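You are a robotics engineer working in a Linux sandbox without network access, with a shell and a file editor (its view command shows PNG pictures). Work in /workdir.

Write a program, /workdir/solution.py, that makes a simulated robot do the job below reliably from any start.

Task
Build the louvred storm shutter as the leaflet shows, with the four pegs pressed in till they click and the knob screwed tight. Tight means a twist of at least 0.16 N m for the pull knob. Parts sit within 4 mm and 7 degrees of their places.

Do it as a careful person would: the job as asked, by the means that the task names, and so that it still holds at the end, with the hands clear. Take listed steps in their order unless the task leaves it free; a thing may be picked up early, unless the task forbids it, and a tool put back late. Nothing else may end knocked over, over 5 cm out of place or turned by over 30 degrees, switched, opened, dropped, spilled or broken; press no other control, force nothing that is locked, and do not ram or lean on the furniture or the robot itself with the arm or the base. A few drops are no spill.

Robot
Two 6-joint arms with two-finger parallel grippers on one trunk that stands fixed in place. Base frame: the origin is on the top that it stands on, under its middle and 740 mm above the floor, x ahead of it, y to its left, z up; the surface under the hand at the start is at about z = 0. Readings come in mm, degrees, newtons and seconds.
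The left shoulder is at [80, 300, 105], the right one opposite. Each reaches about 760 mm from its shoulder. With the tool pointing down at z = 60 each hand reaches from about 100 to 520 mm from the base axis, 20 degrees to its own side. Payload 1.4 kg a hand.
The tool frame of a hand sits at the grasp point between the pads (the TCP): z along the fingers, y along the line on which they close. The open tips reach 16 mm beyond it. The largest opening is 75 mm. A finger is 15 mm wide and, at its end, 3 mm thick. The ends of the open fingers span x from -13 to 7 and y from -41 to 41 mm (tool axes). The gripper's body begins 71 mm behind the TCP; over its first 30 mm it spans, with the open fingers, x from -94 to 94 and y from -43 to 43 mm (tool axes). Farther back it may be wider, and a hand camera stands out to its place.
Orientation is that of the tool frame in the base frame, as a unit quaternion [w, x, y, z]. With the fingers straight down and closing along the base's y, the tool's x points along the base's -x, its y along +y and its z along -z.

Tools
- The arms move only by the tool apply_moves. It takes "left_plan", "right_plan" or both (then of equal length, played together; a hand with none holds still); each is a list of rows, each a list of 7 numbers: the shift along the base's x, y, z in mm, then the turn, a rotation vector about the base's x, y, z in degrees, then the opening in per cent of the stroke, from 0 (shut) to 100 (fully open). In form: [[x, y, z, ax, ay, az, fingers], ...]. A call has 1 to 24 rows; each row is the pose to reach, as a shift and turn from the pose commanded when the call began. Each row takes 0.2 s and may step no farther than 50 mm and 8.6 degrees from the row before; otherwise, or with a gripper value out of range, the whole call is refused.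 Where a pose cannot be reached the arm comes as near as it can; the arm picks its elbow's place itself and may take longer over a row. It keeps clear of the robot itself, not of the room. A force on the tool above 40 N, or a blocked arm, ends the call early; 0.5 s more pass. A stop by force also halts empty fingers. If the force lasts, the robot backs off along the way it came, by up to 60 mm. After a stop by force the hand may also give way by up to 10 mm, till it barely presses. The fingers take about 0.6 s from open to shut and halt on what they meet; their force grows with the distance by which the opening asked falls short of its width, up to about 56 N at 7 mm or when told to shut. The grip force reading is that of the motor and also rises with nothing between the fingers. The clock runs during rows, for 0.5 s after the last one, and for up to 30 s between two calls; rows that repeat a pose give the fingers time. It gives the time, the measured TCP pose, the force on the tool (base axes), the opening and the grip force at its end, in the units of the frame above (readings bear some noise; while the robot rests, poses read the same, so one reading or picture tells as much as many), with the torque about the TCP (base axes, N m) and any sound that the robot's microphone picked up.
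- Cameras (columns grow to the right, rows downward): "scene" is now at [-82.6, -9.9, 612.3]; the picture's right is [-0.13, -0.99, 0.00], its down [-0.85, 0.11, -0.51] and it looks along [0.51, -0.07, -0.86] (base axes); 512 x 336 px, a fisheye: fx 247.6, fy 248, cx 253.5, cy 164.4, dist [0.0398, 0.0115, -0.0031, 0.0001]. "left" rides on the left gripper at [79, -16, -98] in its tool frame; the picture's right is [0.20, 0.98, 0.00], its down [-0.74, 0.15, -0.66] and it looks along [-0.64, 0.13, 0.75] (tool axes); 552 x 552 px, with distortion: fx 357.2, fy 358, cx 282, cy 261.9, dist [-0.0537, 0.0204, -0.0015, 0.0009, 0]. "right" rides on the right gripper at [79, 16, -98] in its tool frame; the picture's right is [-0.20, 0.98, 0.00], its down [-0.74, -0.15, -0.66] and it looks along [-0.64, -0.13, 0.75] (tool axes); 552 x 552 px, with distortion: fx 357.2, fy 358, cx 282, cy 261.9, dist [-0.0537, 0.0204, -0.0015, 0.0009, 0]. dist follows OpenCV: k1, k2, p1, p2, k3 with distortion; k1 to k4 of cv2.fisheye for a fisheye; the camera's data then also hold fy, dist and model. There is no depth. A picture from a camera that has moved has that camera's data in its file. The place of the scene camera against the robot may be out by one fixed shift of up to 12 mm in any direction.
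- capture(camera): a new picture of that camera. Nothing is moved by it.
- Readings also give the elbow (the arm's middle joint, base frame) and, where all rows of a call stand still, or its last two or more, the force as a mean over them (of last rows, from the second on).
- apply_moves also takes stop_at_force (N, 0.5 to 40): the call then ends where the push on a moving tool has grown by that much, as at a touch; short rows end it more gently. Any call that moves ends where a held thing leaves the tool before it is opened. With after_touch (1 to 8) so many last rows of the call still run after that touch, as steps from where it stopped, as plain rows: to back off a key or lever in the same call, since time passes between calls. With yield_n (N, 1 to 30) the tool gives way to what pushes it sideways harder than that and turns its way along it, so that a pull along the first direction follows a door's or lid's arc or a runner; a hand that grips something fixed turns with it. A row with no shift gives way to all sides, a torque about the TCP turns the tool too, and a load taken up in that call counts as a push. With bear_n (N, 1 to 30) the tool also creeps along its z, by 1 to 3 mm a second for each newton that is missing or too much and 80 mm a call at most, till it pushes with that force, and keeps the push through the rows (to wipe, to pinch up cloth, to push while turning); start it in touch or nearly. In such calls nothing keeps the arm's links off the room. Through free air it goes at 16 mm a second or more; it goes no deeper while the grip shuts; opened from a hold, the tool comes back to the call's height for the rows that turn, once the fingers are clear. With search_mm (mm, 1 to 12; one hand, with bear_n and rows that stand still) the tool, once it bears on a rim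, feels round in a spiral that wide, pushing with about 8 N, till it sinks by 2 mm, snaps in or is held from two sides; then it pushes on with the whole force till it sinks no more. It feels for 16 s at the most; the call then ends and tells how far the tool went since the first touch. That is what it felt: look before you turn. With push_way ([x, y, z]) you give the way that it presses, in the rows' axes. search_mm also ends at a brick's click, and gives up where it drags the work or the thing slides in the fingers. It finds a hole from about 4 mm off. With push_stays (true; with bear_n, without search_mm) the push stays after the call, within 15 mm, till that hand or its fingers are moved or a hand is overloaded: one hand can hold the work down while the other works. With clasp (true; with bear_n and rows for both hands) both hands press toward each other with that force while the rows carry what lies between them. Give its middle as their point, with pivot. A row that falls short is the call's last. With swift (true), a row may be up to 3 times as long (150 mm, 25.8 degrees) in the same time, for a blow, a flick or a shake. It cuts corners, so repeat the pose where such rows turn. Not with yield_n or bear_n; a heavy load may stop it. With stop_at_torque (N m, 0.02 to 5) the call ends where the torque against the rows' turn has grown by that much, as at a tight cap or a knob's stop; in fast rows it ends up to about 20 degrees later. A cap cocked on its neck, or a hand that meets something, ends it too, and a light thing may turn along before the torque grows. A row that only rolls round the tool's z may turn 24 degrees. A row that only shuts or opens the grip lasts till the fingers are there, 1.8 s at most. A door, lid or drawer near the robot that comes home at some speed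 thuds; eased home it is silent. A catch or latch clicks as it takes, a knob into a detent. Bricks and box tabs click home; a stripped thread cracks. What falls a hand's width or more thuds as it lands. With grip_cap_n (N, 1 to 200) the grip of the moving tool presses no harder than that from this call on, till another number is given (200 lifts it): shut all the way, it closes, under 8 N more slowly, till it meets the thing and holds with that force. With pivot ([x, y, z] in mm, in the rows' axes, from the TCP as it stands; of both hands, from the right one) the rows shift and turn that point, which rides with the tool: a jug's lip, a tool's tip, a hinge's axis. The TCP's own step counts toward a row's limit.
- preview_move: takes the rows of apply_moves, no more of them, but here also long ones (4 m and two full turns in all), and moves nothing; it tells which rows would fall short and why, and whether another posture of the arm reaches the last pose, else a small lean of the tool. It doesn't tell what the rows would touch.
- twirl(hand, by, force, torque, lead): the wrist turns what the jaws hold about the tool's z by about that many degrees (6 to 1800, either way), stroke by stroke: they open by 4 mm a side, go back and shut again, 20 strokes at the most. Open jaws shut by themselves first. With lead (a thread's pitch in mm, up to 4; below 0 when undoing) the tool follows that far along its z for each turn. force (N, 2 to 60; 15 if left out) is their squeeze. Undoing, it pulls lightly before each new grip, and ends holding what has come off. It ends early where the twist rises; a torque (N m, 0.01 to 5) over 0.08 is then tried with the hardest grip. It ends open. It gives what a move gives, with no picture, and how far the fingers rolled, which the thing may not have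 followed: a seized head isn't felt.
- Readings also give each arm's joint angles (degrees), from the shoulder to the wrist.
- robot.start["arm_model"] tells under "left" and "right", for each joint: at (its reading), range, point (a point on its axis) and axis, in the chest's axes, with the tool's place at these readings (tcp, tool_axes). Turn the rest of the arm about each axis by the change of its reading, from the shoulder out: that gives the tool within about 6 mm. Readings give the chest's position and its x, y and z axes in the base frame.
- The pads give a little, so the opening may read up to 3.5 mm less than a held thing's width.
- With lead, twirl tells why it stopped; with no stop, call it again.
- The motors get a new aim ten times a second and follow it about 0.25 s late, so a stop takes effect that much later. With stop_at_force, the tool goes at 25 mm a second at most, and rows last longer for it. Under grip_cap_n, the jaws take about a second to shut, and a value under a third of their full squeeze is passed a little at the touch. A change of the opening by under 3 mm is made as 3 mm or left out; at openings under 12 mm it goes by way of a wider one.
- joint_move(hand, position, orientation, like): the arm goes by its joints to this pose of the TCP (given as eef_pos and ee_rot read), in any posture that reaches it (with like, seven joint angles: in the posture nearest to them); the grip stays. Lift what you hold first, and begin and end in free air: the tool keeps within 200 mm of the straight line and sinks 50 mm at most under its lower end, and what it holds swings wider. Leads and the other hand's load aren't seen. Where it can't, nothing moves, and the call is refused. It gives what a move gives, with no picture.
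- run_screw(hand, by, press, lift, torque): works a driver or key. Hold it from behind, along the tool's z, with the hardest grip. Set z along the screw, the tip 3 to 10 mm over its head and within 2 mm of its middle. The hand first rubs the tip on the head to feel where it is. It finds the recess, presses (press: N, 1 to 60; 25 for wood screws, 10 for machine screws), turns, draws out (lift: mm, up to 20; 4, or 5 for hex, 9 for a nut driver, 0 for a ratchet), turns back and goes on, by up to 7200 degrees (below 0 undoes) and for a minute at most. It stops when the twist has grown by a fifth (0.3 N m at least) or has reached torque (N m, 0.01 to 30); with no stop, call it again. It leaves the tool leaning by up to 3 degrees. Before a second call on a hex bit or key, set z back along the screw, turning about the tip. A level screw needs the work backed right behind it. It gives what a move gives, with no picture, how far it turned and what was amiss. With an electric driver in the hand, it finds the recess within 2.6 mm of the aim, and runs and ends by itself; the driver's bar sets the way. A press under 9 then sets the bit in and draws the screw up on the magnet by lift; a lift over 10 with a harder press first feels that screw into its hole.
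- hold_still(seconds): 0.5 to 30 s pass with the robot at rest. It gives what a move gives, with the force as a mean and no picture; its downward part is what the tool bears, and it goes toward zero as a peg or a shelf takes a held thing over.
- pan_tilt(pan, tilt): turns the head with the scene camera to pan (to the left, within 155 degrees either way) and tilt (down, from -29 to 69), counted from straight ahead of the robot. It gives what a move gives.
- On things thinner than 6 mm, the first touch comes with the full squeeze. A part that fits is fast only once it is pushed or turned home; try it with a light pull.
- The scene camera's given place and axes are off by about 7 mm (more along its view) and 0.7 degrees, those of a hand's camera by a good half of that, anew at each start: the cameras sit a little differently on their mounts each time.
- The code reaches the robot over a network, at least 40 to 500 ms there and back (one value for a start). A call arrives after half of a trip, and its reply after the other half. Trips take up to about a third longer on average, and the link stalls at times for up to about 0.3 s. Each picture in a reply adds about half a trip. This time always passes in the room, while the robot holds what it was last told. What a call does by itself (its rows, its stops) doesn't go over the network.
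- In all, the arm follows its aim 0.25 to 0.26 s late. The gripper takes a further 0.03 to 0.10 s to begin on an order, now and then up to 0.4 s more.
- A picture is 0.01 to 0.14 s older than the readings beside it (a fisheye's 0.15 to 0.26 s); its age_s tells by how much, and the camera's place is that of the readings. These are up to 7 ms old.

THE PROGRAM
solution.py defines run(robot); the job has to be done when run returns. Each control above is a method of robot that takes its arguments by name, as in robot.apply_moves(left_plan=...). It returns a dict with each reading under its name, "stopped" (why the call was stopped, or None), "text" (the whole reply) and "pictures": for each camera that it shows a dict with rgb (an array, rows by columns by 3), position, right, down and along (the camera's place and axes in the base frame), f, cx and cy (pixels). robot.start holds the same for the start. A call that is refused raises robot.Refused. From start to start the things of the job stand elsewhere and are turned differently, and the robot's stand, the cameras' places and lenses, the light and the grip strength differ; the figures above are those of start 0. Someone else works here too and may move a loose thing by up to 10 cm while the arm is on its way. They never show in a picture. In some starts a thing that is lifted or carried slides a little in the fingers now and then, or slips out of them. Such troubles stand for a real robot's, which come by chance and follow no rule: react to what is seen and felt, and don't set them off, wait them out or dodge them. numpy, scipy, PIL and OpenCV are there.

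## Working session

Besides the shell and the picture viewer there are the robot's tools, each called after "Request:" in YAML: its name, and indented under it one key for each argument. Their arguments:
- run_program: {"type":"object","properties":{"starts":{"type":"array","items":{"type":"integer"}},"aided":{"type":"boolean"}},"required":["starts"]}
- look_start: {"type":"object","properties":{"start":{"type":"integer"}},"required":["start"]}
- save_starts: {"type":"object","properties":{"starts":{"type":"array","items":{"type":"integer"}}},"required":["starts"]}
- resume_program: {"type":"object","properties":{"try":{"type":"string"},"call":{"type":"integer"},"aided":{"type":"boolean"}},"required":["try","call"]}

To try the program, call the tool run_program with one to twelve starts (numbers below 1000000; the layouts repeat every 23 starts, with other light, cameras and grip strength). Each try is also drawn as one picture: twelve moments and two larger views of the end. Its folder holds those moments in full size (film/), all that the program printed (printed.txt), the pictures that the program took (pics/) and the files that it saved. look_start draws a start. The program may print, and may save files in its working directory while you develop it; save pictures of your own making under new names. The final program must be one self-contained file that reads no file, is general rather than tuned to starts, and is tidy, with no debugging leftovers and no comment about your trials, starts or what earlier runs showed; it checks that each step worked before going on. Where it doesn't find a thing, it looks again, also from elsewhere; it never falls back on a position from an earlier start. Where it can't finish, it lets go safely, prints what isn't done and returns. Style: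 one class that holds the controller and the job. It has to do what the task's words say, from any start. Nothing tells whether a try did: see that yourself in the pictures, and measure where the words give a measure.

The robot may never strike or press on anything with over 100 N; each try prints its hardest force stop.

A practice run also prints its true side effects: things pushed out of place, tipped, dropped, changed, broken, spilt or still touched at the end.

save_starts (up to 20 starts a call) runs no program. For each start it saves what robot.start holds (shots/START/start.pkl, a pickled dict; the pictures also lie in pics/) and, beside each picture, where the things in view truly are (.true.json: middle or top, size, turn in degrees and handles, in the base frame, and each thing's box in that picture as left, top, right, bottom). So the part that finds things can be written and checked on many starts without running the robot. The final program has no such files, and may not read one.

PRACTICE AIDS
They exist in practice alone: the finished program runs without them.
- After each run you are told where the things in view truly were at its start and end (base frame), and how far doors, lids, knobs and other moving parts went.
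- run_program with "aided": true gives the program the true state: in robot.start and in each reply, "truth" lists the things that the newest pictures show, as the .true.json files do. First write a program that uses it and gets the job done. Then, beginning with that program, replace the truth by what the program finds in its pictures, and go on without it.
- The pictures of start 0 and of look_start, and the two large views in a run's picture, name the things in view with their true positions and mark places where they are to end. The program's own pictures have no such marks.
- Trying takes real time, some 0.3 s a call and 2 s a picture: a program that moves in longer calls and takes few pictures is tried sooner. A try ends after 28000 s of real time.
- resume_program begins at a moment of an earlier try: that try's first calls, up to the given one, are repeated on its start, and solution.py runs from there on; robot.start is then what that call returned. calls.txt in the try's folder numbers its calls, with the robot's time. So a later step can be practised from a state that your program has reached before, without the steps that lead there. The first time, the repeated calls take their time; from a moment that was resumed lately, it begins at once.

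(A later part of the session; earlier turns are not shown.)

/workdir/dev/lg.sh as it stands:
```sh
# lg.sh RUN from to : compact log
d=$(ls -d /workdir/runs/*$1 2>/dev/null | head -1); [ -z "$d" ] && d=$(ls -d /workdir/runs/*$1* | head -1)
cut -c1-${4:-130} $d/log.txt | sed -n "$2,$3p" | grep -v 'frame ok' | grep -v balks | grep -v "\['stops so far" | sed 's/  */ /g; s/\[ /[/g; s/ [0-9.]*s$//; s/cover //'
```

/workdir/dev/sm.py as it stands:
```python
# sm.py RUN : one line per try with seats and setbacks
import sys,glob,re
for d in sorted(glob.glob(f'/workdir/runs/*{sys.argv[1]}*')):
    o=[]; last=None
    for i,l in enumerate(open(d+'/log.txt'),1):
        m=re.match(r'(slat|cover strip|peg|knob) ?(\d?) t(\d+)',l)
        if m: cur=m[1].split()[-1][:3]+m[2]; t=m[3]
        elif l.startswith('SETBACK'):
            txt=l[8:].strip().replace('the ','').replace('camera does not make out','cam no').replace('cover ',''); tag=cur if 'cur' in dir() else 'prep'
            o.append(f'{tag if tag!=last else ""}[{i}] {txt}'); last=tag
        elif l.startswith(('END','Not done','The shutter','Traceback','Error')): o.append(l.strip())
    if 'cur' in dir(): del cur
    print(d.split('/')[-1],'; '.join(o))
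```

Request:
run_program:
  starts: [92,93,95,98,99,101,102,103,104,105,106,109]

```text
start 92: the program ran to its end; ended at 2261 s after 1889 calls; force stops 0; side effects: none; picture: runs/045_start92/film.png
truly, at the start (base frame, mm): louvre slat middle [305.0, 366.0, 29.0], turned -96.0 degrees; louvre slat middle [302.0, 335.0, 29.0], turned -96.0 degrees; louvre slat middle [299.0, 304.0, 29.0], turned -96.0 degrees; louvre slat middle [295.0, 273.0, 29.0], turned -96.0 degrees; louvre slat middle [292.0, 242.0, 29.0], turned -96.0 degrees; louvre slat middle [289.0, 211.0, 29.0], turned -96.0 degrees; louvre slat middle [286.0, 181.0, 29.0], turned -96.0 degrees; cover strip middle [295.0, -289.0, 20.0], turned 1.0 degrees; cover strip middle [296.0, -343.0, 20.0], turned 1.0 degrees; shutter peg middle [480.0, -382.0, 8.0], turned 97.0 degrees; shutter peg middle [29.0, -166.0, 8.0], turned -167.0 degrees; shutter peg middle [143.0, -530.0, 8.0], turned 126.0 degrees; shutter peg middle [502.0, -162.0, 8.0], turned 72.0 degrees; pull knob middle [543.0, -330.0, 14.0], turned -124.0 degrees; slat holder middle [295.0, 273.0, 11.0], turned -96.0 degrees; bead rest middle [295.0, -316.0, 7.0], turned -89.0 degrees
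truly, at the end (base frame, mm): louvre slat middle [314.0, -161.0, 23.0], turned -90.0 degrees; louvre slat middle [313.0, -127.0, 23.0], turned -90.0 degrees; louvre slat middle [315.0, -93.0, 23.0], turned -90.0 degrees; louvre slat middle [315.0, -59.0, 23.0], turned -90.0 degrees; louvre slat middle [313.0, -25.0, 23.0], turned -90.0 degrees; louvre slat middle [314.0, 9.0, 23.0], turned -90.0 degrees; louvre slat middle [314.0, 43.0, 23.0], turned -90.0 degrees; cover strip middle [225.0, -60.0, 48.0], turned 90.0 degrees; cover strip middle [403.0, -59.0, 48.0], turned 90.0 degrees; shutter peg middle [225.0, 77.0, 48.0], turned -112.0 degrees; shutter peg middle [403.0, 76.0, 48.0], turned -175.0 degrees; pull knob middle [314.0, 100.0, 64.0], turned 105.0 degrees
slat 6 t546 call335
slat 7 t642 call397
cover strip 1 t745 call465
cover strip 2 t870 call538
SETBACK the cover strip is not where it was
cover strip 2 t898 call545
peg 1 t949 call580
peg 2 t1221 call850
peg 3 t1417 call1109
peg 4 t1619 call1403
knob t1826 call1729
The shutter is built.
END t 2261.1

start 93: the program ran to its end; ended at 2070 s after 1824 calls; force stops 0; side effects: none; picture: runs/045_start93/film.png
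truly, at the start (base frame, mm): louvre slat middle [252.0, 67.0, 29.0], turned -124.0 degrees; louvre slat middle [235.0, 41.0, 29.0], turned -124.0 degrees; louvre slat middle [218.0, 15.0, 29.0], turned -124.0 degrees; louvre slat middle [200.0, -10.0, 29.0], turned -124.0 degrees; louvre slat middle [183.0, -36.0, 29.0], turned -124.0 degrees; louvre slat middle [166.0, -62.0, 29.0], turned -124.0 degrees; louvre slat middle [148.0, -87.0, 29.0], turned -124.0 degrees; cover strip middle [320.0, -596.0, 20.0], turned -1.0 degrees; cover strip middle [320.0, -650.0, 20.0], turned -1.0 degrees; shutter peg middle [673.0, -615.0, 8.0], turned -38.0 degrees; pull knob middle [407.0, -836.0, 14.0], turned -120.0 degrees; shutter frame middle [313.0, -360.0, 30.0], turned -90.0 degrees; leaflet middle [631.0, -238.0, 133.0], turned -85.0 degrees; paint tin middle [738.0, 190.0, 53.0], turned -80.0 degrees; bead rest middle [320.0, -623.0, 7.0], turned -91.0 degrees; slat holder middle [200.0, -10.0, 11.0], turned -124.0 degrees
truly, at the end (base frame, mm): louvre slat middle [313.0, -461.0, 23.0], turned -90.0 degrees; louvre slat middle [313.0, -427.0, 23.0], turned 90.0 degrees; louvre slat middle [315.0, -393.0, 23.0], turned 90.0 degrees; louvre slat middle [313.0, -359.0, 23.0], turned 90.0 degrees; louvre slat middle [315.0, -325.0, 23.0], turned 90.0 degrees; louvre slat middle [314.0, -291.0, 23.0], turned 90.0 degrees; louvre slat middle [314.0, -257.0, 23.0], turned 90.0 degrees; cover strip middle [402.0, -359.0, 48.0], turned -90.0 degrees; cover strip middle [225.0, -359.0, 48.0], turned -90.0 degrees; shutter peg middle [403.0, -223.0, 48.0], turned 148.0 degrees; shutter peg middle [225.0, -495.0, 48.0], turned 152.0 degrees; shutter peg middle [225.0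, -223.0, 48.0], turned 30.0 degrees; shutter peg middle [403.0, -495.0, 48.0], turned -150.0 degrees; pull knob middle [314.0, -200.0, 64.0], turned -22.0 degrees
peg 1 t784 call508
SETBACK the peg is not where it was
peg 1 t845 call618
peg 2 t941 call697
SETBACK the peg is not where it was
peg 2 t974 call759
peg 3 t1161 call944
SETBACK the peg is not where it was
peg 3 t1205 call1061
peg 4 t1456 call1324
knob t1572 call1420
The shutter is built.
END t 2070.3

start 95: the program ran to its end; ended at 1762 s after 1422 calls; force stops 0; side effects: none; picture: runs/045_start95/film.png
truly, at the start (base frame, mm): louvre slat middle [350.0, 198.0, 29.0], turned -84.0 degrees; louvre slat middle [353.0, 167.0, 29.0], turned -84.0 degrees; louvre slat middle [357.0, 136.0, 29.0], turned -84.0 degrees; louvre slat middle [360.0, 105.0, 29.0], turned -84.0 degrees; louvre slat middle [364.0, 74.0, 29.0], turned -84.0 degrees; louvre slat middle [367.0, 44.0, 29.0], turned -84.0 degrees; louvre slat middle [371.0, 13.0, 29.0], turned -84.0 degrees; cover strip middle [520.0, -281.0, 6.0], turned -82.0 degrees; cover strip middle [361.0, -545.0, 20.0], turned -1.0 degrees; shutter peg middle [84.0, -520.0, 8.0], turned 175.0 degrees; shutter peg middle [110.0, -451.0, 8.0], turned -53.0 degrees; shutter peg middle [58.0, -653.0, 8.0], turned -26.0 degrees; shutter frame middle [313.0, -260.0, 30.0], turned -90.0 degrees; slat holder middle [360.0, 105.0, 11.0], turned -84.0 degrees; bead rest middle [361.0, -518.0, 7.0], turned -91.0 degrees; leaflet middle [687.0, -260.0, 133.0], turned -91.0 degrees
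truly, at the end (base frame, mm): louvre slat middle [315.0, -361.0, 23.0], turned 90.0 degrees; louvre slat middle [314.0, -327.0, 23.0], turned -90.0 degrees; louvre slat middle [312.0, -293.0, 23.0], turned -90.0 degrees; louvre slat middle [313.0, -259.0, 23.0], turned -90.0 degrees; louvre slat middle [314.0, -225.0, 23.0], turned -90.0 degrees; louvre slat middle [313.0, -191.0, 23.0], turned -90.0 degrees; louvre slat middle [312.0, -157.0, 23.0], turned -90.0 degrees; cover strip middle [402.0, -260.0, 48.0], turned -90.0 degrees; cover strip middle [225.0, -259.0, 48.0], turned 90.0 degrees; shutter peg middle [224.0, -124.0, 48.0], turned -163.0 degrees; shutter peg middle [225.0, -396.0, 48.0], turned 103.0 degrees; shutter peg middle [401.0, -123.0, 48.0], turned -125.0 degrees; pull knob middle [313.0, -100.0, 64.0], turned 48.0 degrees
CK the right hand missed the slat
slat 7 t562 call349
SETBACK the right hand missed the slat
slat 7 t617 call380
cover strip 1 t721 call448
cover strip 2 t791 call486
peg 1 t888 call552
peg 2 t1008 call652
peg 3 t1095 call721
peg 4 t1205 call828
knob t1355 call1088
The shutter is built.
END t 1761.7

start 98: the program ran to its end; ended at 2513 s after 2118 calls; force stops 0; side effects: none; picture: runs/045_start98/film.png
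truly, at the start (base frame, mm): louvre slat middle [442.0, 194.0, 29.0], turned -90.0 degrees; louvre slat middle [442.0, 163.0, 29.0], turned -90.0 degrees; louvre slat middle [442.0, 132.0, 29.0], turned -90.0 degrees; louvre slat middle [442.0, 101.0, 29.0], turned -90.0 degrees; louvre slat middle [442.0, 70.0, 29.0], turned -90.0 degrees; louvre slat middle [441.0, 39.0, 29.0], turned -90.0 degrees; louvre slat middle [441.0, 8.0, 29.0], turned -90.0 degrees; cover strip middle [224.0, -760.0, 6.0], turned -22.0 degrees; cover strip middle [134.0, -517.0, 14.0], turned -171.0 degrees; shutter peg middle [143.0, -607.0, 8.0], turned 151.0 degrees; shutter peg middle [91.0, -436.0, 8.0], turned -93.0 degrees; shutter peg middle [500.0, -369.0, 8.0], turned -94.0 degrees; pull knob middle [642.0, -637.0, 14.0], turned 15.0 degrees; shutter frame middle [313.0, -260.0, 30.0], turned -90.0 degrees; slat holder middle [442.0, 101.0, 11.0], turned -90.0 degrees; bead rest middle [338.0, -535.0, 7.0], turned -90.0 degrees
truly, at the end (base frame, mm): louvre slat middle [313.0, -361.0, 23.0], turned -90.0 degrees; louvre slat middle [315.0, -327.0, 23.0], turned -90.0 degrees; louvre slat middle [314.0, -293.0, 23.0], turned -90.0 degrees; louvre slat middle [314.0, -259.0, 23.0], turned -90.0 degrees; louvre slat middle [313.0, -225.0, 23.0], turned -90.0 degrees; louvre slat middle [314.0, -191.0, 23.0], turned -90.0 degrees; louvre slat middle [314.0, -157.0, 23.0], turned -90.0 degrees; cover strip middle [224.0, -259.0, 48.0], turned 90.0 degrees; cover strip middle [402.0, -259.0, 48.0], turned 90.0 degrees; shutter peg middle [224.0, -123.0, 48.0], turned 129.0 degrees; shutter peg middle [403.0, -123.0, 48.0], turned -85.0 degrees; shutter peg middle [225.0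, -395.0, 48.0], turned -171.0 degrees; shutter peg middle [403.0, -395.0, 48.0], turned 149.0 degrees; pull knob middle [314.0, -100.0, 64.0], turned -111.0 degrees

peg 1 t913 call488
SETBACK the peg is not where it was
peg 1 t998 call599
peg 2 t1190 call819
SETBACK the peg is not where it was
peg 2 t1291 call956
SETBACK the peg has not clicked
peg 2 t1389 call1033
peg 3 t1432 call1058
peg 4 t1646 call1264
knob t1904 call1553
The shutter is built.
END t 2512.5

start 99: the program ran to its end; ended at 3669 s after 2150 calls; force stops 0; side effects: none; picture: runs/045_start99/film.png
truly, at the start (base frame, mm): louvre slat middle [340.0, 280.0, 29.0], turned -90.0 degrees; louvre slat middle [340.0, 249.0, 29.0], turned -90.0 degrees; louvre slat middle [340.0, 218.0, 29.0], turned -90.0 degrees; louvre slat middle [340.0, 187.0, 29.0], turned -90.0 degrees; louvre slat middle [340.0, 156.0, 29.0], turned -90.0 degrees; louvre slat middle [341.0, 125.0, 29.0], turned -90.0 degrees; louvre slat middle [341.0, 94.0, 29.0], turned -90.0 degrees; cover strip middle [310.0, -417.0, 20.0], turned -2.0 degrees; cover strip middle [308.0, -471.0, 20.0], turned -2.0 degrees; shutter peg middle [136.0, -584.0, 8.0], turned -94.0 degrees; shutter peg middle [509.0, -240.0, 8.0], turned -63.0 degrees; shutter peg middle [549.0, -534.0, 8.0], turned 166.0 degrees; pull knob middle [431.0, -534.0, 14.0], turned -7.0 degrees; slat holder middle [340.0, 187.0, 11.0], turned -90.0 degrees; shutter frame middle [313.0, -160.0, 30.0], turned -90.0 degrees; bead rest middle [309.0, -444.0, 7.0], turned -92.0 degrees
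truly, at the end (base frame, mm): louvre slat middle [312.0, -262.0, 23.0], turned -90.0 degrees; louvre slat middle [312.0, -228.0, 23.0], turned -90.0 degrees; louvre slat middle [312.0, -194.0, 23.0], turned -90.0 degrees; louvre slat middle [313.0, -160.0, 23.0], turned -90.0 degrees; louvre slat middle [313.0, -126.0, 23.0], turned -90.0 degrees; louvre slat middle [312.0, -92.0, 23.0], turned -90.0 degrees; louvre slat middle [313.0, -59.0, 23.0], turned -90.0 degrees; cover strip middle [401.0, -161.0, 48.0], turned 90.0 degrees; cover strip middle [224.0, -161.0, 48.0], turned 90.0 degrees; pull knob middle [431.0, -534.0, 14.0], turned -7.0 degrees
 seen
peg 4 t2736 call1744
SETBACK a peg is nowhere to be seen
peg 4 t2968 call1844
SETBACK a peg is nowhere to be seen
peg 4 t3195 call1943
SETBACK a peg is nowhere to be seen
peg 4 t3421 call2043
SETBACK a peg is nowhere to be seen
Not done, as a peg is nowhere to be seen: peg 4, knob
END t 3669.3

start 101: the program ran to its end; ended at 2608 s after 2032 calls; force stops 0; side effects: none; picture: runs/045_start101/film.png
truly, at the start (base frame, mm): louvre slat middle [350.0, 487.0, 29.0], turned -76.0 degrees; louvre slat middle [358.0, 457.0, 29.0], turned -76.0 degrees; louvre slat middle [365.0, 426.0, 29.0], turned -76.0 degrees; louvre slat middle [373.0, 396.0, 29.0], turned -76.0 degrees; louvre slat middle [380.0, 366.0, 29.0], turned -76.0 degrees; louvre slat middle [388.0, 336.0, 29.0], turned -76.0 degrees; louvre slat middle [395.0, 306.0, 29.0], turned -76.0 degrees; cover strip middle [301.0, -178.0, 6.0], turned -180.0 degrees; cover strip middle [275.0, -274.0, 20.0], turned -1.0 degrees; shutter peg middle [91.0, -124.0, 8.0], turned 42.0 degrees; shutter peg middle [26.0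, -140.0, 8.0], turned -179.0 degrees; shutter peg middle [365.0, -467.0, 8.0], turned -78.0 degrees; shutter peg middle [354.0, -382.0, 8.0], turned -178.0 degrees; pull knob middle [279.0, -428.0, 14.0], turned -142.0 degrees; slat holder middle [373.0, 396.0, 11.0], turned -76.0 degrees; bead rest middle [275.0, -247.0, 7.0], turned -91.0 degrees
truly, at the end (base frame, mm): louvre slat middle [263.0, -62.0, 23.0], turned -90.0 degrees; louvre slat middle [263.0, -28.0, 23.0], turned -90.0 degrees; louvre slat middle [262.0, 6.0, 23.0], turned -90.0 degrees; louvre slat middle [263.0, 40.0, 23.0], turned -90.0 degrees; louvre slat middle [265.0, 74.0, 23.0], turned -90.0 degrees; louvre slat middle [263.0, 108.0, 23.0], turned -90.0 degrees; louvre slat middle [263.0, 142.0, 23.0], turned -90.0 degrees; cover strip middle [352.0, 38.0, 48.0], turned -90.0 degrees; cover strip middle [174.0, 39.0, 48.0], turned 90.0 degrees; shutter peg middle [175.0, 175.0, 48.0], turned -165.0 degrees; shutter peg middle [353.0, 175.0, 49.0], turned -70.0 degrees; pull knob middle [264.0, 198.0, 64.0], turned 84.0 degrees
rip 2 t1233 call680
SETBACK the cover strip is not where it was
cover strip 2 t1235 call685
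SETBACK the cover strip is not where it was
cover strip 2 t1279 call694
peg 1 t1334 call737
peg 2 t1497 call838
peg 3 t1678 call1130
peg 4 t1930 call1501
knob t2178 call1851
The shutter is built.
END t 2607.4

start 102: the program ran to its end; ended at 2093 s after 1547 calls; force stops 0; side effects: none; picture: runs/045_start102/film.png
truly, at the start (base frame, mm): louvre slat middle [270.0, 699.0, 29.0], turned -100.0 degrees; louvre slat middle [264.0, 668.0, 29.0], turned -100.0 degrees; louvre slat middle [259.0, 638.0, 29.0], turned -100.0 degrees; louvre slat middle [254.0, 607.0, 29.0], turned -100.0 degrees; louvre slat middle [249.0, 577.0, 29.0], turned -100.0 degrees; louvre slat middle [244.0, 546.0, 29.0], turned -100.0 degrees; louvre slat middle [238.0, 516.0, 29.0], turned -100.0 degrees; cover strip middle [124.0, 20.0, 6.0], turned 85.0 degrees; cover strip middle [462.0, -118.0, 14.0], turned -81.0 degrees; shutter peg middle [293.0, -225.0, 8.0], turned 139.0 degrees; shutter peg middle [175.0, -244.0, 8.0], turned -105.0 degrees; shutter peg middle [200.0, -25.0, 8.0], turned -167.0 degrees; shutter peg middle [474.0, 116.0, 8.0], turned -156.0 degrees; pull knob middle [655.0, -6.0, 14.0], turned 124.0 degrees; shutter frame middle [313.0, 240.0, 30.0], turned -90.0 degrees; peg block middle [293.0, -145.0, 11.0], turned -90.0 degrees
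truly, at the end (base frame, mm): louvre slat middle [312.0, 139.0, 23.0], turned -90.0 degrees; louvre slat middle [315.0, 173.0, 23.0], turned -90.0 degrees; louvre slat middle [314.0, 207.0, 23.0], turned -90.0 degrees; louvre slat middle [312.0, 241.0, 23.0], turned -90.0 degrees; louvre slat middle [313.0, 275.0, 23.0], turned -90.0 degrees; louvre slat middle [315.0, 309.0, 23.0], turned -90.0 degrees; louvre slat middle [315.0, 343.0, 23.0], turned -90.0 degrees; cover strip middle [403.0, 241.0, 48.0], turned 90.0 degrees; cover strip middle [224.0, 241.0, 48.0], turned -90.0 degrees; shutter peg middle [403.0, 376.0, 48.0], turned 156.0 degrees; shutter peg middle [224.0, 105.0, 48.0], turned -122.0 degrees; shutter peg middle [225.0, 376.0, 49.0], turned -138.0 degrees; pull knob middle [314.0, 399.0, 64.0], turned 106.0 degrees
331
peg 1 t649 call396
peg 2 t832 call536
SETBACK the right hand missed the peg
peg 2 t854 call567
peg 3 t1007 call714
SETBACK the peg has not clicked
peg 3 t1135 call935
peg 4 t1165 call1020
SETBACK no peg is to be made out
peg 4 t1345 call1110
knob t1686 call1319
The shutter is built.
END t 2092.9

start 103: the program ran to its end; ended at 1976 s after 1512 calls; force stops 0; side effects: none; picture: runs/045_start103/film.png
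truly, at the start (base frame, mm): louvre slat middle [390.0, 93.0, 29.0], turned -119.0 degrees; louvre slat middle [376.0, 66.0, 29.0], turned -119.0 degrees; louvre slat middle [361.0, 39.0, 29.0], turned -119.0 degrees; louvre slat middle [346.0, 12.0, 29.0], turned -119.0 degrees; louvre slat middle [331.0, -15.0, 29.0], turned -119.0 degrees; louvre slat middle [316.0, -43.0, 29.0], turned -119.0 degrees; louvre slat middle [301.0, -70.0, 29.0], turned -119.0 degrees; cover strip middle [168.0, -630.0, 18.0], turned 176.0 degrees; cover strip middle [552.0, -689.0, 6.0], turned -159.0 degrees; shutter peg middle [265.0, -767.0, 8.0], turned 89.0 degrees; shutter peg middle [50.0, -449.0, 8.0], turned -56.0 degrees; shutter peg middle [74.0, -495.0, 8.0], turned -159.0 degrees; shutter peg middle [432.0, -788.0, 8.0], turned -12.0 degrees; pull knob middle [50.0, -763.0, 14.0], turned -23.0 degrees; shutter frame middle [263.0, -310.0, 30.0], turned -90.0 degrees; leaflet middle [643.0, -294.0, 133.0], turned -97.0 degrees
truly, at the end (base frame, mm): louvre slat middle [265.0, -411.0, 26.0], turned -90.0 degrees; louvre slat middle [264.0, -377.0, 28.0], turned -90.0 degrees; louvre slat middle [263.0, -343.0, 29.0], turned -90.0 degrees; louvre slat middle [264.0, -309.0, 30.0], turned -90.0 degrees; louvre slat middle [263.0, -275.0, 32.0], turned -90.0 degrees; louvre slat middle [264.0, -241.0, 33.0], turned -90.0 degrees; louvre slat middle [262.0, -208.0, 35.0], turned -90.0 degrees; cover strip middle [352.0, -310.0, 55.0], turned 91.0 degrees; cover strip middle [316.0, 211.0, 6.0], turned -18.0 degrees; shutter peg middle [105.0, -258.0, 7.0], turned -23.0 degrees; pull knob middle [50.0, -763.0, 14.0], turned -23.0 degrees
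r strip does not line up
peg 3 t1925 call1468
cover strip 2 t1925 call1468
SETBACK the cover strip does not line up
peg 3 t1935 call1482
cover strip 2 t1935 call1482
SETBACK the cover strip does not line up
Not done, as the cover strip does not line up: cover strip 2, peg 3, peg 4, knob
END t 1975.9

start 104: the program ran to its end; ended at 1984 s after 1405 calls; force stops 0; side effects: none; picture: runs/045_start104/film.png
truly, at the start (base frame, mm): louvre slat middle [376.0, 482.0, 29.0], turned -79.0 degrees; louvre slat middle [382.0, 451.0, 29.0], turned -79.0 degrees; louvre slat middle [388.0, 421.0, 29.0], turned -79.0 degrees; louvre slat middle [394.0, 390.0, 29.0], turned -79.0 degrees; louvre slat middle [399.0, 360.0, 29.0], turned -79.0 degrees; louvre slat middle [405.0, 329.0, 29.0], turned -79.0 degrees; louvre slat middle [411.0, 299.0, 29.0], turned -79.0 degrees; cover strip middle [338.0, -208.0, 20.0], turned 0.0 degrees; cover strip middle [338.0, -262.0, 20.0], turned 0.0 degrees; shutter peg middle [565.0, -306.0, 8.0], turned -106.0 degrees; shutter peg middle [545.0, -237.0, 8.0], turned 46.0 degrees; shutter peg middle [519.0, -131.0, 8.0], turned 69.0 degrees; shutter peg middle [48.0, -143.0, 8.0], turned -112.0 degrees; pull knob middle [350.0, -469.0, 14.0], turned 147.0 degrees; slat holder middle [394.0, 390.0, 11.0], turned -79.0 degrees; bead rest middle [338.0, -235.0, 7.0], turned -90.0 degrees
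truly, at the end (base frame, mm): louvre slat middle [313.0, -62.0, 23.0], turned -90.0 degrees; louvre slat middle [313.0, -28.0, 23.0], turned -90.0 degrees; louvre slat middle [314.0, 6.0, 23.0], turned -90.0 degrees; louvre slat middle [315.0, 40.0, 23.0], turned -90.0 degrees; louvre slat middle [313.0, 74.0, 23.0], turned -90.0 degrees; louvre slat middle [314.0, 108.0, 23.0], turned -90.0 degrees; louvre slat middle [314.0, 142.0, 23.0], turned -90.0 degrees; cover strip middle [402.0, 40.0, 48.0], turned 90.0 degrees; cover strip middle [224.0, 40.0, 48.0], turned 90.0 degrees; shutter peg middle [403.0, 176.0, 48.0], turned -180.0 degrees; shutter peg middle [225.0, 176.0, 49.0], turned -45.0 degrees; pull knob middle [314.0, 199.0, 64.0], turned -7.0 degrees
over strip 2 t714 call435
SETBACK the cover strip is not where it was
cover strip 2 t740 call456
peg 1 t814 call507
peg 2 t1019 call627
peg 3 t1148 call739
SETBACK something is in the way of the right hand
peg 3 t1208 call789
peg 4 t1371 call934
knob t1543 call1202
The shutter is built.
END t 1984.3

start 105: the program ran to its end; ended at 1866 s after 1459 calls; force stops 0; side effects: none; picture: runs/045_start105/film.png
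truly, at the start (base frame, mm): louvre slat middle [237.0, 293.0, 29.0], turned -89.0 degrees; louvre slat middle [237.0, 262.0, 29.0], turned -89.0 degrees; louvre slat middle [238.0, 231.0, 29.0], turned -89.0 degrees; louvre slat middle [239.0, 200.0, 29.0], turned -89.0 degrees; louvre slat middle [239.0, 169.0, 29.0], turned -89.0 degrees; louvre slat middle [240.0, 138.0, 29.0], turned -89.0 degrees; louvre slat middle [240.0, 107.0, 29.0], turned -89.0 degrees; cover strip middle [291.0, -418.0, 20.0], turned -4.0 degrees; cover strip middle [310.0, -675.0, 6.0], turned 17.0 degrees; shutter peg middle [80.0, -427.0, 8.0], turned 153.0 degrees; shutter peg middle [489.0, -188.0, 8.0], turned -23.0 degrees; shutter peg middle [506.0, -298.0, 8.0], turned 54.0 degrees; pull knob middle [473.0, -363.0, 14.0], turned -109.0 degrees; shutter frame middle [313.0, -160.0, 30.0], turned -90.0 degrees; slat holder middle [239.0, 200.0, 11.0], turned -89.0 degrees; bead rest middle [289.0, -445.0, 7.0], turned -94.0 degrees
truly, at the end (base frame, mm): louvre slat middle [311.0, -262.0, 23.0], turned -90.0 degrees; louvre slat middle [312.0, -228.0, 23.0], turned -90.0 degrees; louvre slat middle [312.0, -194.0, 23.0], turned -90.0 degrees; louvre slat middle [314.0, -160.0, 23.0], turned -90.0 degrees; louvre slat middle [313.0, -126.0, 23.0], turned -90.0 degrees; louvre slat middle [313.0, -92.0, 23.0], turned -90.0 degrees; louvre slat middle [313.0, -58.0, 23.0], turned -90.0 degrees; cover strip middle [402.0, -160.0, 48.0], turned 90.0 degrees; cover strip middle [224.0, -160.0, 48.0], turned 90.0 degrees; shutter peg middle [223.0, -296.0, 48.0], turned 45.0 degrees; shutter peg middle [224.0, -24.0, 48.0], turned -161.0 degrees; shutter peg middle [402.0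, -25.0, 48.0], turned 138.0 degrees; pull knob middle [313.0, -1.0, 64.0], turned -50.0 degrees
d: out of reach
peg 3 t1046 call757
SETBACK the peg is not where it was
peg 3 t1075 call826
peg 4 t1192 call933
SETBACK no hand can bring a peg to its seat
peg 4 t1228 call946
SETBACK something is in the way of the left hand
peg 4 t1301 call1064
knob t1509 call1326
The shutter is built.
END t 1865.6

start 106: the program ran to its end; ended at 1534 s after 1069 calls; force stops 0; side effects: none; picture: runs/045_start106/film.png
truly, at the start (base frame, mm): louvre slat middle [285.0, 158.0, 29.0], turned -96.0 degrees; louvre slat middle [282.0, 127.0, 29.0], turned -96.0 degrees; louvre slat middle [279.0, 96.0, 29.0], turned -96.0 degrees; louvre slat middle [276.0, 65.0, 29.0], turned -96.0 degrees; louvre slat middle [273.0, 34.0, 29.0], turned -96.0 degrees; louvre slat middle [270.0, 4.0, 29.0], turned -96.0 degrees; louvre slat middle [267.0, -27.0, 29.0], turned -96.0 degrees; cover strip middle [179.0, -477.0, 6.0], turned 178.0 degrees; cover strip middle [317.0, -570.0, 20.0], turned 3.0 degrees; shutter peg middle [71.0, -542.0, 8.0], turned 134.0 degrees; pull knob middle [474.0, -361.0, 14.0], turned -65.0 degrees; shutter frame middle [313.0, -260.0, 30.0], turned -90.0 degrees; leaflet middle [623.0, -169.0, 133.0], turned -93.0 degrees; slat holder middle [276.0, 65.0, 11.0], turned -96.0 degrees; bead rest middle [315.0, -543.0, 7.0], turned -87.0 degrees; paint tin middle [738.0, 290.0, 53.0], turned -80.0 degrees
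truly, at the end (base frame, mm): louvre slat middle [313.0, -362.0, 23.0], turned -90.0 degrees; louvre slat middle [311.0, -328.0, 23.0], turned -90.0 degrees; louvre slat middle [313.0, -294.0, 23.0], turned -90.0 degrees; louvre slat middle [312.0, -260.0, 23.0], turned -90.0 degrees; louvre slat middle [312.0, -226.0, 23.0], turned -90.0 degrees; louvre slat middle [314.0, -192.0, 23.0], turned -90.0 degrees; louvre slat middle [313.0, -158.0, 23.0], turned -90.0 degrees; cover strip middle [223.0, -260.0, 48.0], turned -90.0 degrees; cover strip middle [401.0, -260.0, 48.0], turned 90.0 degrees; shutter peg middle [223.0, -396.0, 48.0], turned 59.0 degrees; pull knob middle [312.0, -101.0, 64.0], turned -29.0 degrees
l144
slat 5 t320 call185
slat 6 t375 call219
slat 7 t462 call277
cover strip 1 t557 call345
cover strip 2 t639 call384
peg 1 t690 call432
SETBACK the peg has not clicked
peg 1 t832 call517
peg 2 t864 call539
peg 3 t941 call594
peg 4 t1034 call684
knob t1164 call902
The shutter is built.
END t 1534.4

start 109: the program ran to its end; ended at 2163 s after 1701 calls; force stops 0; side effects: none; picture: runs/045_start109/film.png
truly, at the start (base frame, mm): louvre slat middle [354.0, 288.0, 29.0], turned -54.0 degrees; louvre slat middle [372.0, 263.0, 29.0], turned -54.0 degrees; louvre slat middle [390.0, 238.0, 29.0], turned -54.0 degrees; louvre slat middle [408.0, 212.0, 29.0], turned -54.0 degrees; louvre slat middle [426.0, 187.0, 29.0], turned -54.0 degrees; louvre slat middle [444.0, 162.0, 29.0], turned -54.0 degrees; louvre slat middle [462.0, 137.0, 29.0], turned -54.0 degrees; cover strip middle [294.0, -398.0, 20.0], turned -5.0 degrees; cover strip middle [259.0, -468.0, 20.0], turned 177.0 degrees; shutter peg middle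 [112.0, -525.0, 8.0], turned 63.0 degrees; shutter peg middle [444.0, -478.0, 8.0], turned -174.0 degrees; shutter peg middle [476.0, -556.0, 8.0], turned -41.0 degrees; shutter peg middle [467.0, -242.0, 8.0], turned -28.0 degrees; pull knob middle [312.0, -655.0, 14.0], turned 90.0 degrees; slat holder middle [408.0, 212.0, 11.0], turned -54.0 degrees; shutter frame middle [313.0, -160.0, 30.0], turned -90.0 degrees
truly, at the end (base frame, mm): louvre slat middle [313.0, -261.0, 23.0], turned -90.0 degrees; louvre slat middle [313.0, -227.0, 23.0], turned -90.0 degrees; louvre slat middle [312.0, -193.0, 23.0], turned -90.0 degrees; louvre slat middle [312.0, -159.0, 23.0], turned -90.0 degrees; louvre slat middle [312.0, -125.0, 23.0], turned -90.0 degrees; louvre slat middle [312.0, -91.0, 23.0], turned -90.0 degrees; louvre slat middle [312.0, -57.0, 23.0], turned -90.0 degrees; cover strip middle [223.0, -159.0, 48.0], turned 90.0 degrees; cover strip middle [402.0, -160.0, 48.0], turned -90.0 degrees; pull knob middle [312.0, -655.0, 14.0], turned 90.0 degrees
nd can bring a peg to its seat
peg 4 t2076 call1639
SETBACK no hand can bring a peg to its seat
peg 4 t2095 call1655
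SETBACK no hand can bring a peg to its seat
peg 4 t2125 call1679
SETBACK no hand can bring a peg to its seat
Not done, as no hand can bring a peg to its seat: peg 4, knob
END t 2163.1
```

```bash
cd /workdir/dev; python sm.py 045 | cut -c1-700
```

```text
045_start101 str2[338] right arm was stopped: out of reach; [347] strip is not where it was; [357] right arm was stopped: out of reach; [364] strip is not where it was; [369] strip is not where it was; [379] strip is not where it was; [385] right hand missed strip; [401] strip is not where it was; [409] strip is not where it was; [415] strip is not where it was; [422] strip is not where it was; The shutter is built.; END t 2607.4
045_start102 peg2[362] right hand missed peg; peg3[529] peg has not clicked; peg4[588] no peg is to be made out; The shutter is built.; END t 2092.9
045_start103 str1[226] strip is not where it was; peg3[601] right arm was stopped: out of reach; [649] right hand missed peg; [660] peg is not in its seat; str2[672] strip is not in its seat; [686] strip is not where it was; [737] strip does not line up; [781] strip does not line up; [803] strip does not line up; [825] strip does not line up; [872] strip does not line up; [896] strip does not line up; [920] strip does not line up; Not done, as the cover strip does not line up: cover strip 2, peg 3, peg 4, knob; END t 1975.9
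045_start104 str2[233] strip is not where it was; peg3[428] something is in way of right hand; The shutter is built.; END t 1984.3
045_start105 peg1[291] peg is not where it was; peg3[428] right arm was stopped: out of reach; [441] peg is not where it was; peg4[509] no hand can bring a peg to its seat; [566] something is in way of left hand; The shutter is built.; END t 1865.6
045_start106 peg1[323] peg has not clicked; The shutter is built.; END t 1534.4
045_start109 peg4[479] something is in way of right hand; [686] right arm was stopped: out of reach; [708] right hand missed peg; [719] peg is not in its seat; [786] a peg is nowhere to be seen; [852] a peg is nowhere to be seen; [876] no hand can bring a peg to its seat; [893] no hand can bring a peg to its seat; [917] no hand can bring a peg to its seat; [933] no hand can bring a peg to its seat; [956] no hand can bring a peg to its seat; [973] no hand can bring a peg to its seat; Not done, as no hand can bring a peg to its seat: peg 4, knob; END t 2163.1
045_start92 str2[275] strip is not where it was; The shutter is built.; END t 2261.1
045_start93 peg1[264] peg is not where it was; [280] peg is not where it was; peg2[342] peg is not where it was; peg3[491] peg is not where it was; The shutter is built.; END t 2070.3
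045_start95 sla7[186] something is in way of right hand; [196] right hand missed slat; [206] right hand missed slat; The shutter is built.; END t 1761.7
045_start98 peg1[308] peg is not where it was; peg2[442] peg is not where it was; [492] peg has not clicked; The shutter is built.; END t 2512.5
045_start99 peg4[605] right arm was stopped: out of reach; [626] right hand missed peg; [637] peg is not in its seat; [702] a peg is nowhere to be seen; [766] a peg is nowhere to be seen; [830] a peg is nowhere to be seen; [893] a peg is nowhere to be seen; [957] a peg is nowhere to be seen; [1020] a peg is nowhere to be seen; [1084] a peg is nowhere to be seen; [1148] a peg is nowhere to be seen; [1211] a peg is nowhere to be seen; Not done, as a peg is nowhere to be seen: peg 4, knob; END t 3669.3
```

View /workdir/runs/045_start103/film.png

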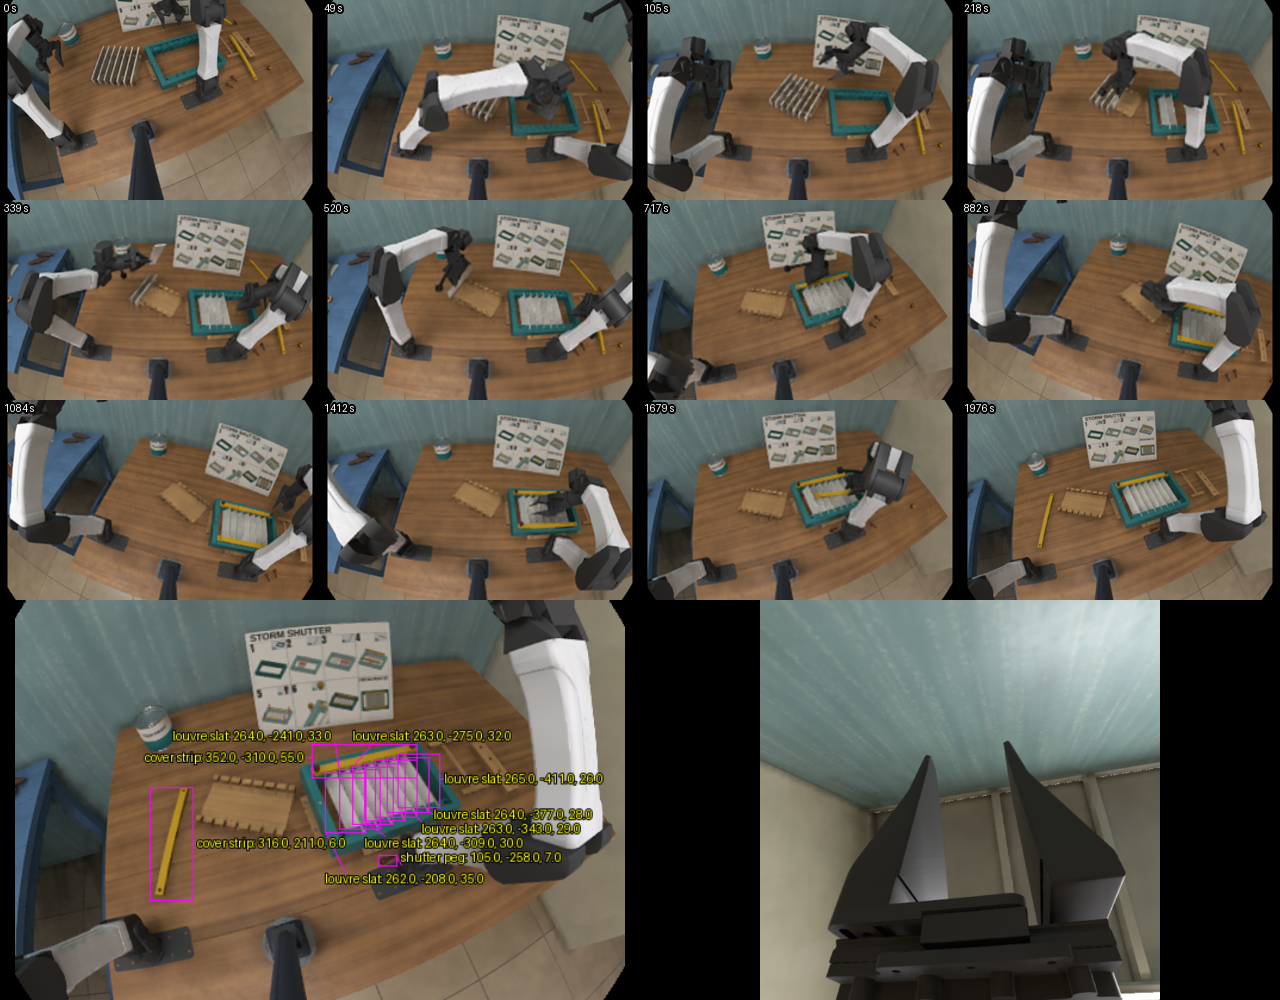

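```bash
cd /workdir/dev; for a in "103 592 662" "99 596 640" ; do set -- $a; echo "== $1"; sh lg.sh 045_start$1 $2 $3 170 | grep -v "peg\* ok\|miss "; done
```

```text
== 103
 #166 r peg ok n43 0.77/0.7 x2 d [-0.5 0.3 -0.4 0.5 0.3 0.1]
 proud 11.6042447672924 [3.73 -0.64 11.6 -1.2 2.23 -75.45]
 width 14.3
 press 4 [0.78 -0.69 10.65 -0.18 -0.02 -0.11] [0.2, 0.2, 4.9]
 press 7 [0.63 -0.92 7.32 -0.25 0.04 -0.12] [0.6, 1.3, 6.4]
 press 10 [0.38 -0.78 6.44 -0.25 0.04 -0.02] [0.7, 1.3, 13.1]
 press 13 [0.34 -0.84 5.74 -0.39 0.04 0.06] [1.0, 0.2, 15.2]
 TEXT 1454.8 ["right hand out of reach, approached as far as the arm can: row 1 (row 1: the arm would meet the robot's body; short by 5.0 mm and 1.0 degrees)"]
SETBACK the right arm was stopped: out of reach
peg 3 t1457 call1114
 #167 r frame NO n34 0.17/0.5 x2 d [0.1 0.2 0. 0. -0. 0. ]
 #167 r peg NO n0 0.00/0.0 x4 d [0. 0. 0. 0. 0. 0.]
 #168 r frame NO n10 0.08/0.1 x2 d [0.1 -0.1 0. -0. -0. 0. ]
 #168 r peg NO n0 0.00/0.0 x6 d [0. 0. 0. 0. 0. 0.]
 #169 r frame NO n84 0.22/0.2 x2 d [0.3 -0.4 0.4 -0.1 -0.1 -0. ]
 #169 r peg NO n0 0.00/0.0 x8 d [0. 0. 0. -0. 0. -0.]
 #170 r frame NO n85 0.23/0.1 x1 d [-0.1 0.1 -0. 0. 0. 0. ]
 #170 r peg NO n4 0.08/0.1 x11 d [0.3 0.3 0.3 0. -0.4 -0. ]
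 press with right 3.046518542103466 9.999999999999975 [0. -2.62 -4.36 0.01 0.17 0. ]
 #171 r frame NO n9 0.06/0.2 x2 d [-0. 0. -0. 0. 0. 0.]
 #171 r strip NO n0 0.00/0.0 x3 d [0. 0. 0. 0. 0. 0.]
 #171 r strip NO n0 0.00/0.0 x11 d [0. 0. 0. 0. 0. 0.]
 #171 r strip NO n0 0.00/0.0 x3 d [0. 0. 0. 0. 0. 0.]
 offset [0.86 0.43 -0. ]
 #172 r frame NO n9 0.06/0.2 x2 d [-0. -0. -0. -0. 0. -0.]
 #172 r peg NO n0 0.00/0.0 x3 d [0. 0. 0. 0. 0. 0.]
 proud 11.672827861486908 [2.34 0.83 11.67 -1.66 -0.69 -135.18]
 closed to 0.0
SETBACK the right hand missed the peg
peg 3 t1525 call1237
 #173 r frame NO n4 0.03/0.0 x2 d [0. 0. 0. 0. -0. 0.]
 #173 r peg NO n0 0.00/0.0 x4 d [0. 0. 0. 0. 0. 0.]
 #174 r frame NO n7 0.08/0.5 x2 d [0.4 0. 0.3 -0. -0.1 0. ]
 #174 r peg NO n0 0.00/0.0 x6 d [0. 0. 0. 0. 0. 0.]
 #175 r frame NO n81 0.24/0.1 x1 d [0.1 0.3 0. 0. -0. 0. ]
 #175 r peg NO n5 0.10/0.1 x8 d [0.6 -0. 0.6 0. -0. 0. ]
 #176 r frame NO n104 0.42/0.3 x2 d [1.3 0.9 1.1 0. -0.3 0.3]
 #176 r peg NO n0 0.00/0.0 x11 d [0. 0. 0. 0. -0. 0.]
 forget peg [162. -175. 73.]
SETBACK the peg is not in its seat
peg 3 t1548 call1250
strip 2 t1548 call1250
== 99
 #183 r peg ok n48 0.89/0.9 x1 d [0.2 0.6 0.3 -0.9 0.3 -0. ]
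 proud 10.981028236123421 [3.2 1.49 10.98 -0.64 -0.94 -119.97]
 width 14.4
 press 4 [-0.66 0.27 8.52 0.26 0.4 -0.08] [0.6, -0.7, 5.8]
 press 7 [-0.83 0.25 7.21 0.26 0.4 -0.08] [-0.5, -1.6, 9.1]
 press 10 [-0.66 0.24 5.35 0.25 0.5 -0.08] [0.5, -1.2, 13.4]
 press 13 [-0.28 -0.04 5.07 0.15 0.5 -0.1 ] [2.1, -1.6, 18.1]
 press 16 [-0.88 0.52 3.94 0.34 0.71 -0.07] [0.7, -2.2, 19.1]
 TEXT 1484.3 ["right hand out of reach, approached as far as the arm can: row 1 (row 1: the arm would meet the robot's body; short by 3.0 mm and 0.0 degrees)"]
SETBACK the right arm was stopped: out of reach
peg 4 t1486 call1153
 #184 r peg NO n0 0.00/0.0 x4 d [0. 0. 0. 0. 0. 0.]
 #185 r peg NO n0 0.00/0.0 x6 d [0. 0. 0. 0. 0. 0.]
 #186 r peg NO n0 0.00/0.0 x8 d [0. 0. 0. 0. 0. 0.]
 #187 r peg NO n0 0.00/0.0 x11 d [0. 0. 0. 0. 0. 0.]
 press with right 3.938732646629605 9.999999999999975 [0. -2.48 -4.07 0.29 0.2 0.04]
 #188 r strip ok n176 0.93/0.7 x1 d [0.6 -0.5 0.1 0. -0. 0.1]
 offset [1.25 -0.79 -0. ]
 #189 r peg NO n0 0.00/0.0 x2 d [0. 0. 0. 0. 0. 0.]
 proud 11.005584429155306 [3.19 0.02 11.01 0.1 -0.42 179.83]
 closed to 0.0
SETBACK the right hand missed the peg
peg 4 t1544 call1234
 #190 r peg NO n0 0.00/0.0 x4 d [0. 0. 0. 0. 0. 0.]
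 #191 r peg NO n0 0.00/0.0 x6 d [0. 0. 0. 0. 0. 0.]
 #192 r peg NO n4 0.12/0.0 x8 d [1.4 -3.2 0.2 -0.5 -0.2 0.1]
 #193 r peg NO n1 0.03/0.0 x11 d [0.9 1.8 0.1 0.3 -0.1 -0.1]
 forget peg [237. -292. 72.]
SETBACK the peg is not in its seat
peg 4 t1567 call1247
 #194 r strip ok n130 0.83/0.9 x1 d [-0.2 -0.3 0.1 -0. -0.1 -0. ]
```

```bash
cd /workdir/dev; sh lg.sh 045_start109 678 690 170 | grep -v "peg\* ok\|miss "; grep -A3 -B3 "^t1454.8" ../runs/045_start103/moves.txt | cut -c1-210; grep -A3 -B2 "^t1484.3" ../runs/045_start99/moves.txt | cut -c1-210; grep -h "out of reach" ../runs/04[15]*/log.txt | grep TEXT | cut -c1-200
```

```text
 #194 r peg ok n46 0.82/0.8 x1 d [-0.1 2.1 0.3 -0.9 -0.5 -0.1]
 proud 10.672253024583924 [-0.42 0.83 10.67 -0.24 -0.11 104.63]
 width 14.2
 press 4 [-0.76 0.44 8.47 0.16 0.3 -0.14] [1.9, 0.8, 5.7]
 press 7 [-1.01 0.45 5.4 0.17 0.3 -0.14] [0.1, 0.8, 6.9]
 press 10 [-1.18 0.46 3.65 0.18 0.31 -0.15] [0.9, 0.1, 11.5]
 press 13 [-1.73 0.97 2.51 0.36 0.51 -0.02] [1.2, 0.4, 14.5]
 TEXT 1451.0 ["right hand out of reach, approached as far as the arm can: row 1 (row 1: the arm would meet the robot's body; short by 5.0 mm and 1.0 degrees)"]
SETBACK the right arm was stopped: out of reach
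peg 4 t1453 call1261
 #195 r peg NO n0 0.00/0.0 x4 d [0. 0. 0. 0. 0. 0.]
t1451.2 r rows2 q[ 47.5 -22.  131.1  61.4  90.1   1.7] lead[ 0.2  1.   1.8  0.4 -0.1  0.1] p[ 159.  -178.1   81.5] F[0.6, 1.3, 6.4] w14.3 
t1452.6 r rows3 q[ 47.6 -22.  131.3  61.2  90.1   1.7] lead[ 0.1  1.4  2.9 -0.2 -0.   0.1] p[ 158.7 -177.9   80.6] F[0.7, 1.3, 13.1] w14.3 
t1453.9 r rows3 q[ 47.7 -21.9 131.4  61.1  90.2   1.7] lead[ 0.   1.6  3.5 -0.3  0.8  0.1] p[ 158.7 -178.    79.9] F[1.0, 0.2, 15.2] w14.3 
t1454.8 r rows2 q[ 47.7 -21.9 131.4  61.1  90.2   1.7] lead[ 0.   2.   4.2 -0.5  0.8  0.1] p[ 158.7 -178.    79.9] F[1.2, 1.8, 14.5] w14.3 right hand out of reach, approached as far as the arm can: row 1 (row 1
t1456.9 r rows7 q[ 47.4 -21.1 124.9  69.3  90.6   1.5] lead[ 0.  -0.3 -5.9  4.4 -0.4 -0.4] p[ 155.3 -182.7  106.3] F[-2.5, -2.1, -10.3] w14.3 
t1460.9 r rows15 q[ 78.  -16.6 119.8  79.1 106.3 -25.5] lead[-2.9  0.5 -6.3  2.  -1.2 -5.5] p[ 139.1 -171.   132. ] F[1.3, -3.4, -4.1] w14.3 
t1463.4 r rows4 q[ 74.6 -16.5 114.8  79.5 103.7 -30.1] lead[-0.6 -0.3 -1.3  1.6 -0.4 -0.9] p[ 147.5 -157.2  148.9] F[-1.7, -0.9, -4.5] w14.3 
t1482.1 r rows2 q[  1.5 -19.5 130.7  63.3  90.3   0.3] lead[ 0.2  1.4  3.1 -3.   0.1  0.1] p[ 232.4 -292.5   79.2] F[2.1, -1.6, 18.1] w14.4 
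t1483.4 r rows3 q[  1.5 -19.4 130.9  63.2  90.1   0.3] lead[ 0.2  1.6  3.4 -3.2 -0.7  0.1] p[ 231.8 -292.    78.1] F[0.7, -2.2, 19.1] w14.4 
t1484.3 r rows2 q[  1.5 -19.4 130.9  63.1  90.1   0.3] lead[ 0.2  2.   4.2 -3.7 -0.7  0.1] p[ 232.2 -292.    78.1] F[1.0, -1.7, 20.0] w14.4 right hand out of reach, approached as far as the arm can: row 1 (row 
t1486.4 r rows7 q[  1.5 -19.  124.   71.9  89.9   0.3] lead[ 0.  -0.2 -5.6  4.4  0.2  0. ] p[ 226.7 -291.6  107.6] F[-3.8, -0.3, -4.2] w14.4 
t1491.9 r rows23 q[ 18.6 -50.5 134.5  75.6  88.  -82.4] lead[-7.2  2.  -4.7  4.2 -4.7 -7.9] p[ 205.4 -287.   136.5] F[2.3, -1.3, 3.1] w14.4 
t1494.4 r rows4 q[ 11.  -48.4 129.3  78.2  84.2 -89.3] lead[-0.3  0.8 -1.4  1.6 -0.9 -1. ] p[ 211.6 -293.8  157.4] F[-2.5, 3.9, -4.6] w14.4 
   TEXT 281.6 ["right hand out of reach, approached as far as the arm can: row 2 (row 2: the arm would meet the robot's body; short by 5.0 mm and 0.0 degrees)"]
   TEXT 1014.2 ["right hand out of reach, approached as far as the arm can: row 1 (row 1: the arm would meet the robot's body; short by 6.0 mm and 2.0 degrees)"]
   TEXT 1055.4 ["right hand out of reach, approached as far as the arm can: row 4 (row 4: the arm would meet the robot's body; short by 10.0 mm and 0.0 degrees)"]
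   TEXT 1454.8 ["right hand out of reach, approached as far as the arm can: row 1 (row 1: the arm would meet the robot's body; short by 5.0 mm and 1.0 degrees)"]
   TEXT 1043.8 ["right hand out of reach, approached as far as the arm can: row 2 (row 2: the arm would meet the robot's body; short by 3.0 mm and 1.0 degrees)"]
   TEXT 1451.0 ["right hand out of reach, approached as far as the arm can: row 1 (row 1: the arm would meet the robot's body; short by 5.0 mm and 1.0 degrees)"]
   TEXT 1484.3 ["right hand out of reach, approached as far as the arm can: row 1 (row 1: the arm would meet the robot's body; short by 3.0 mm and 0.0 degrees)"]
```

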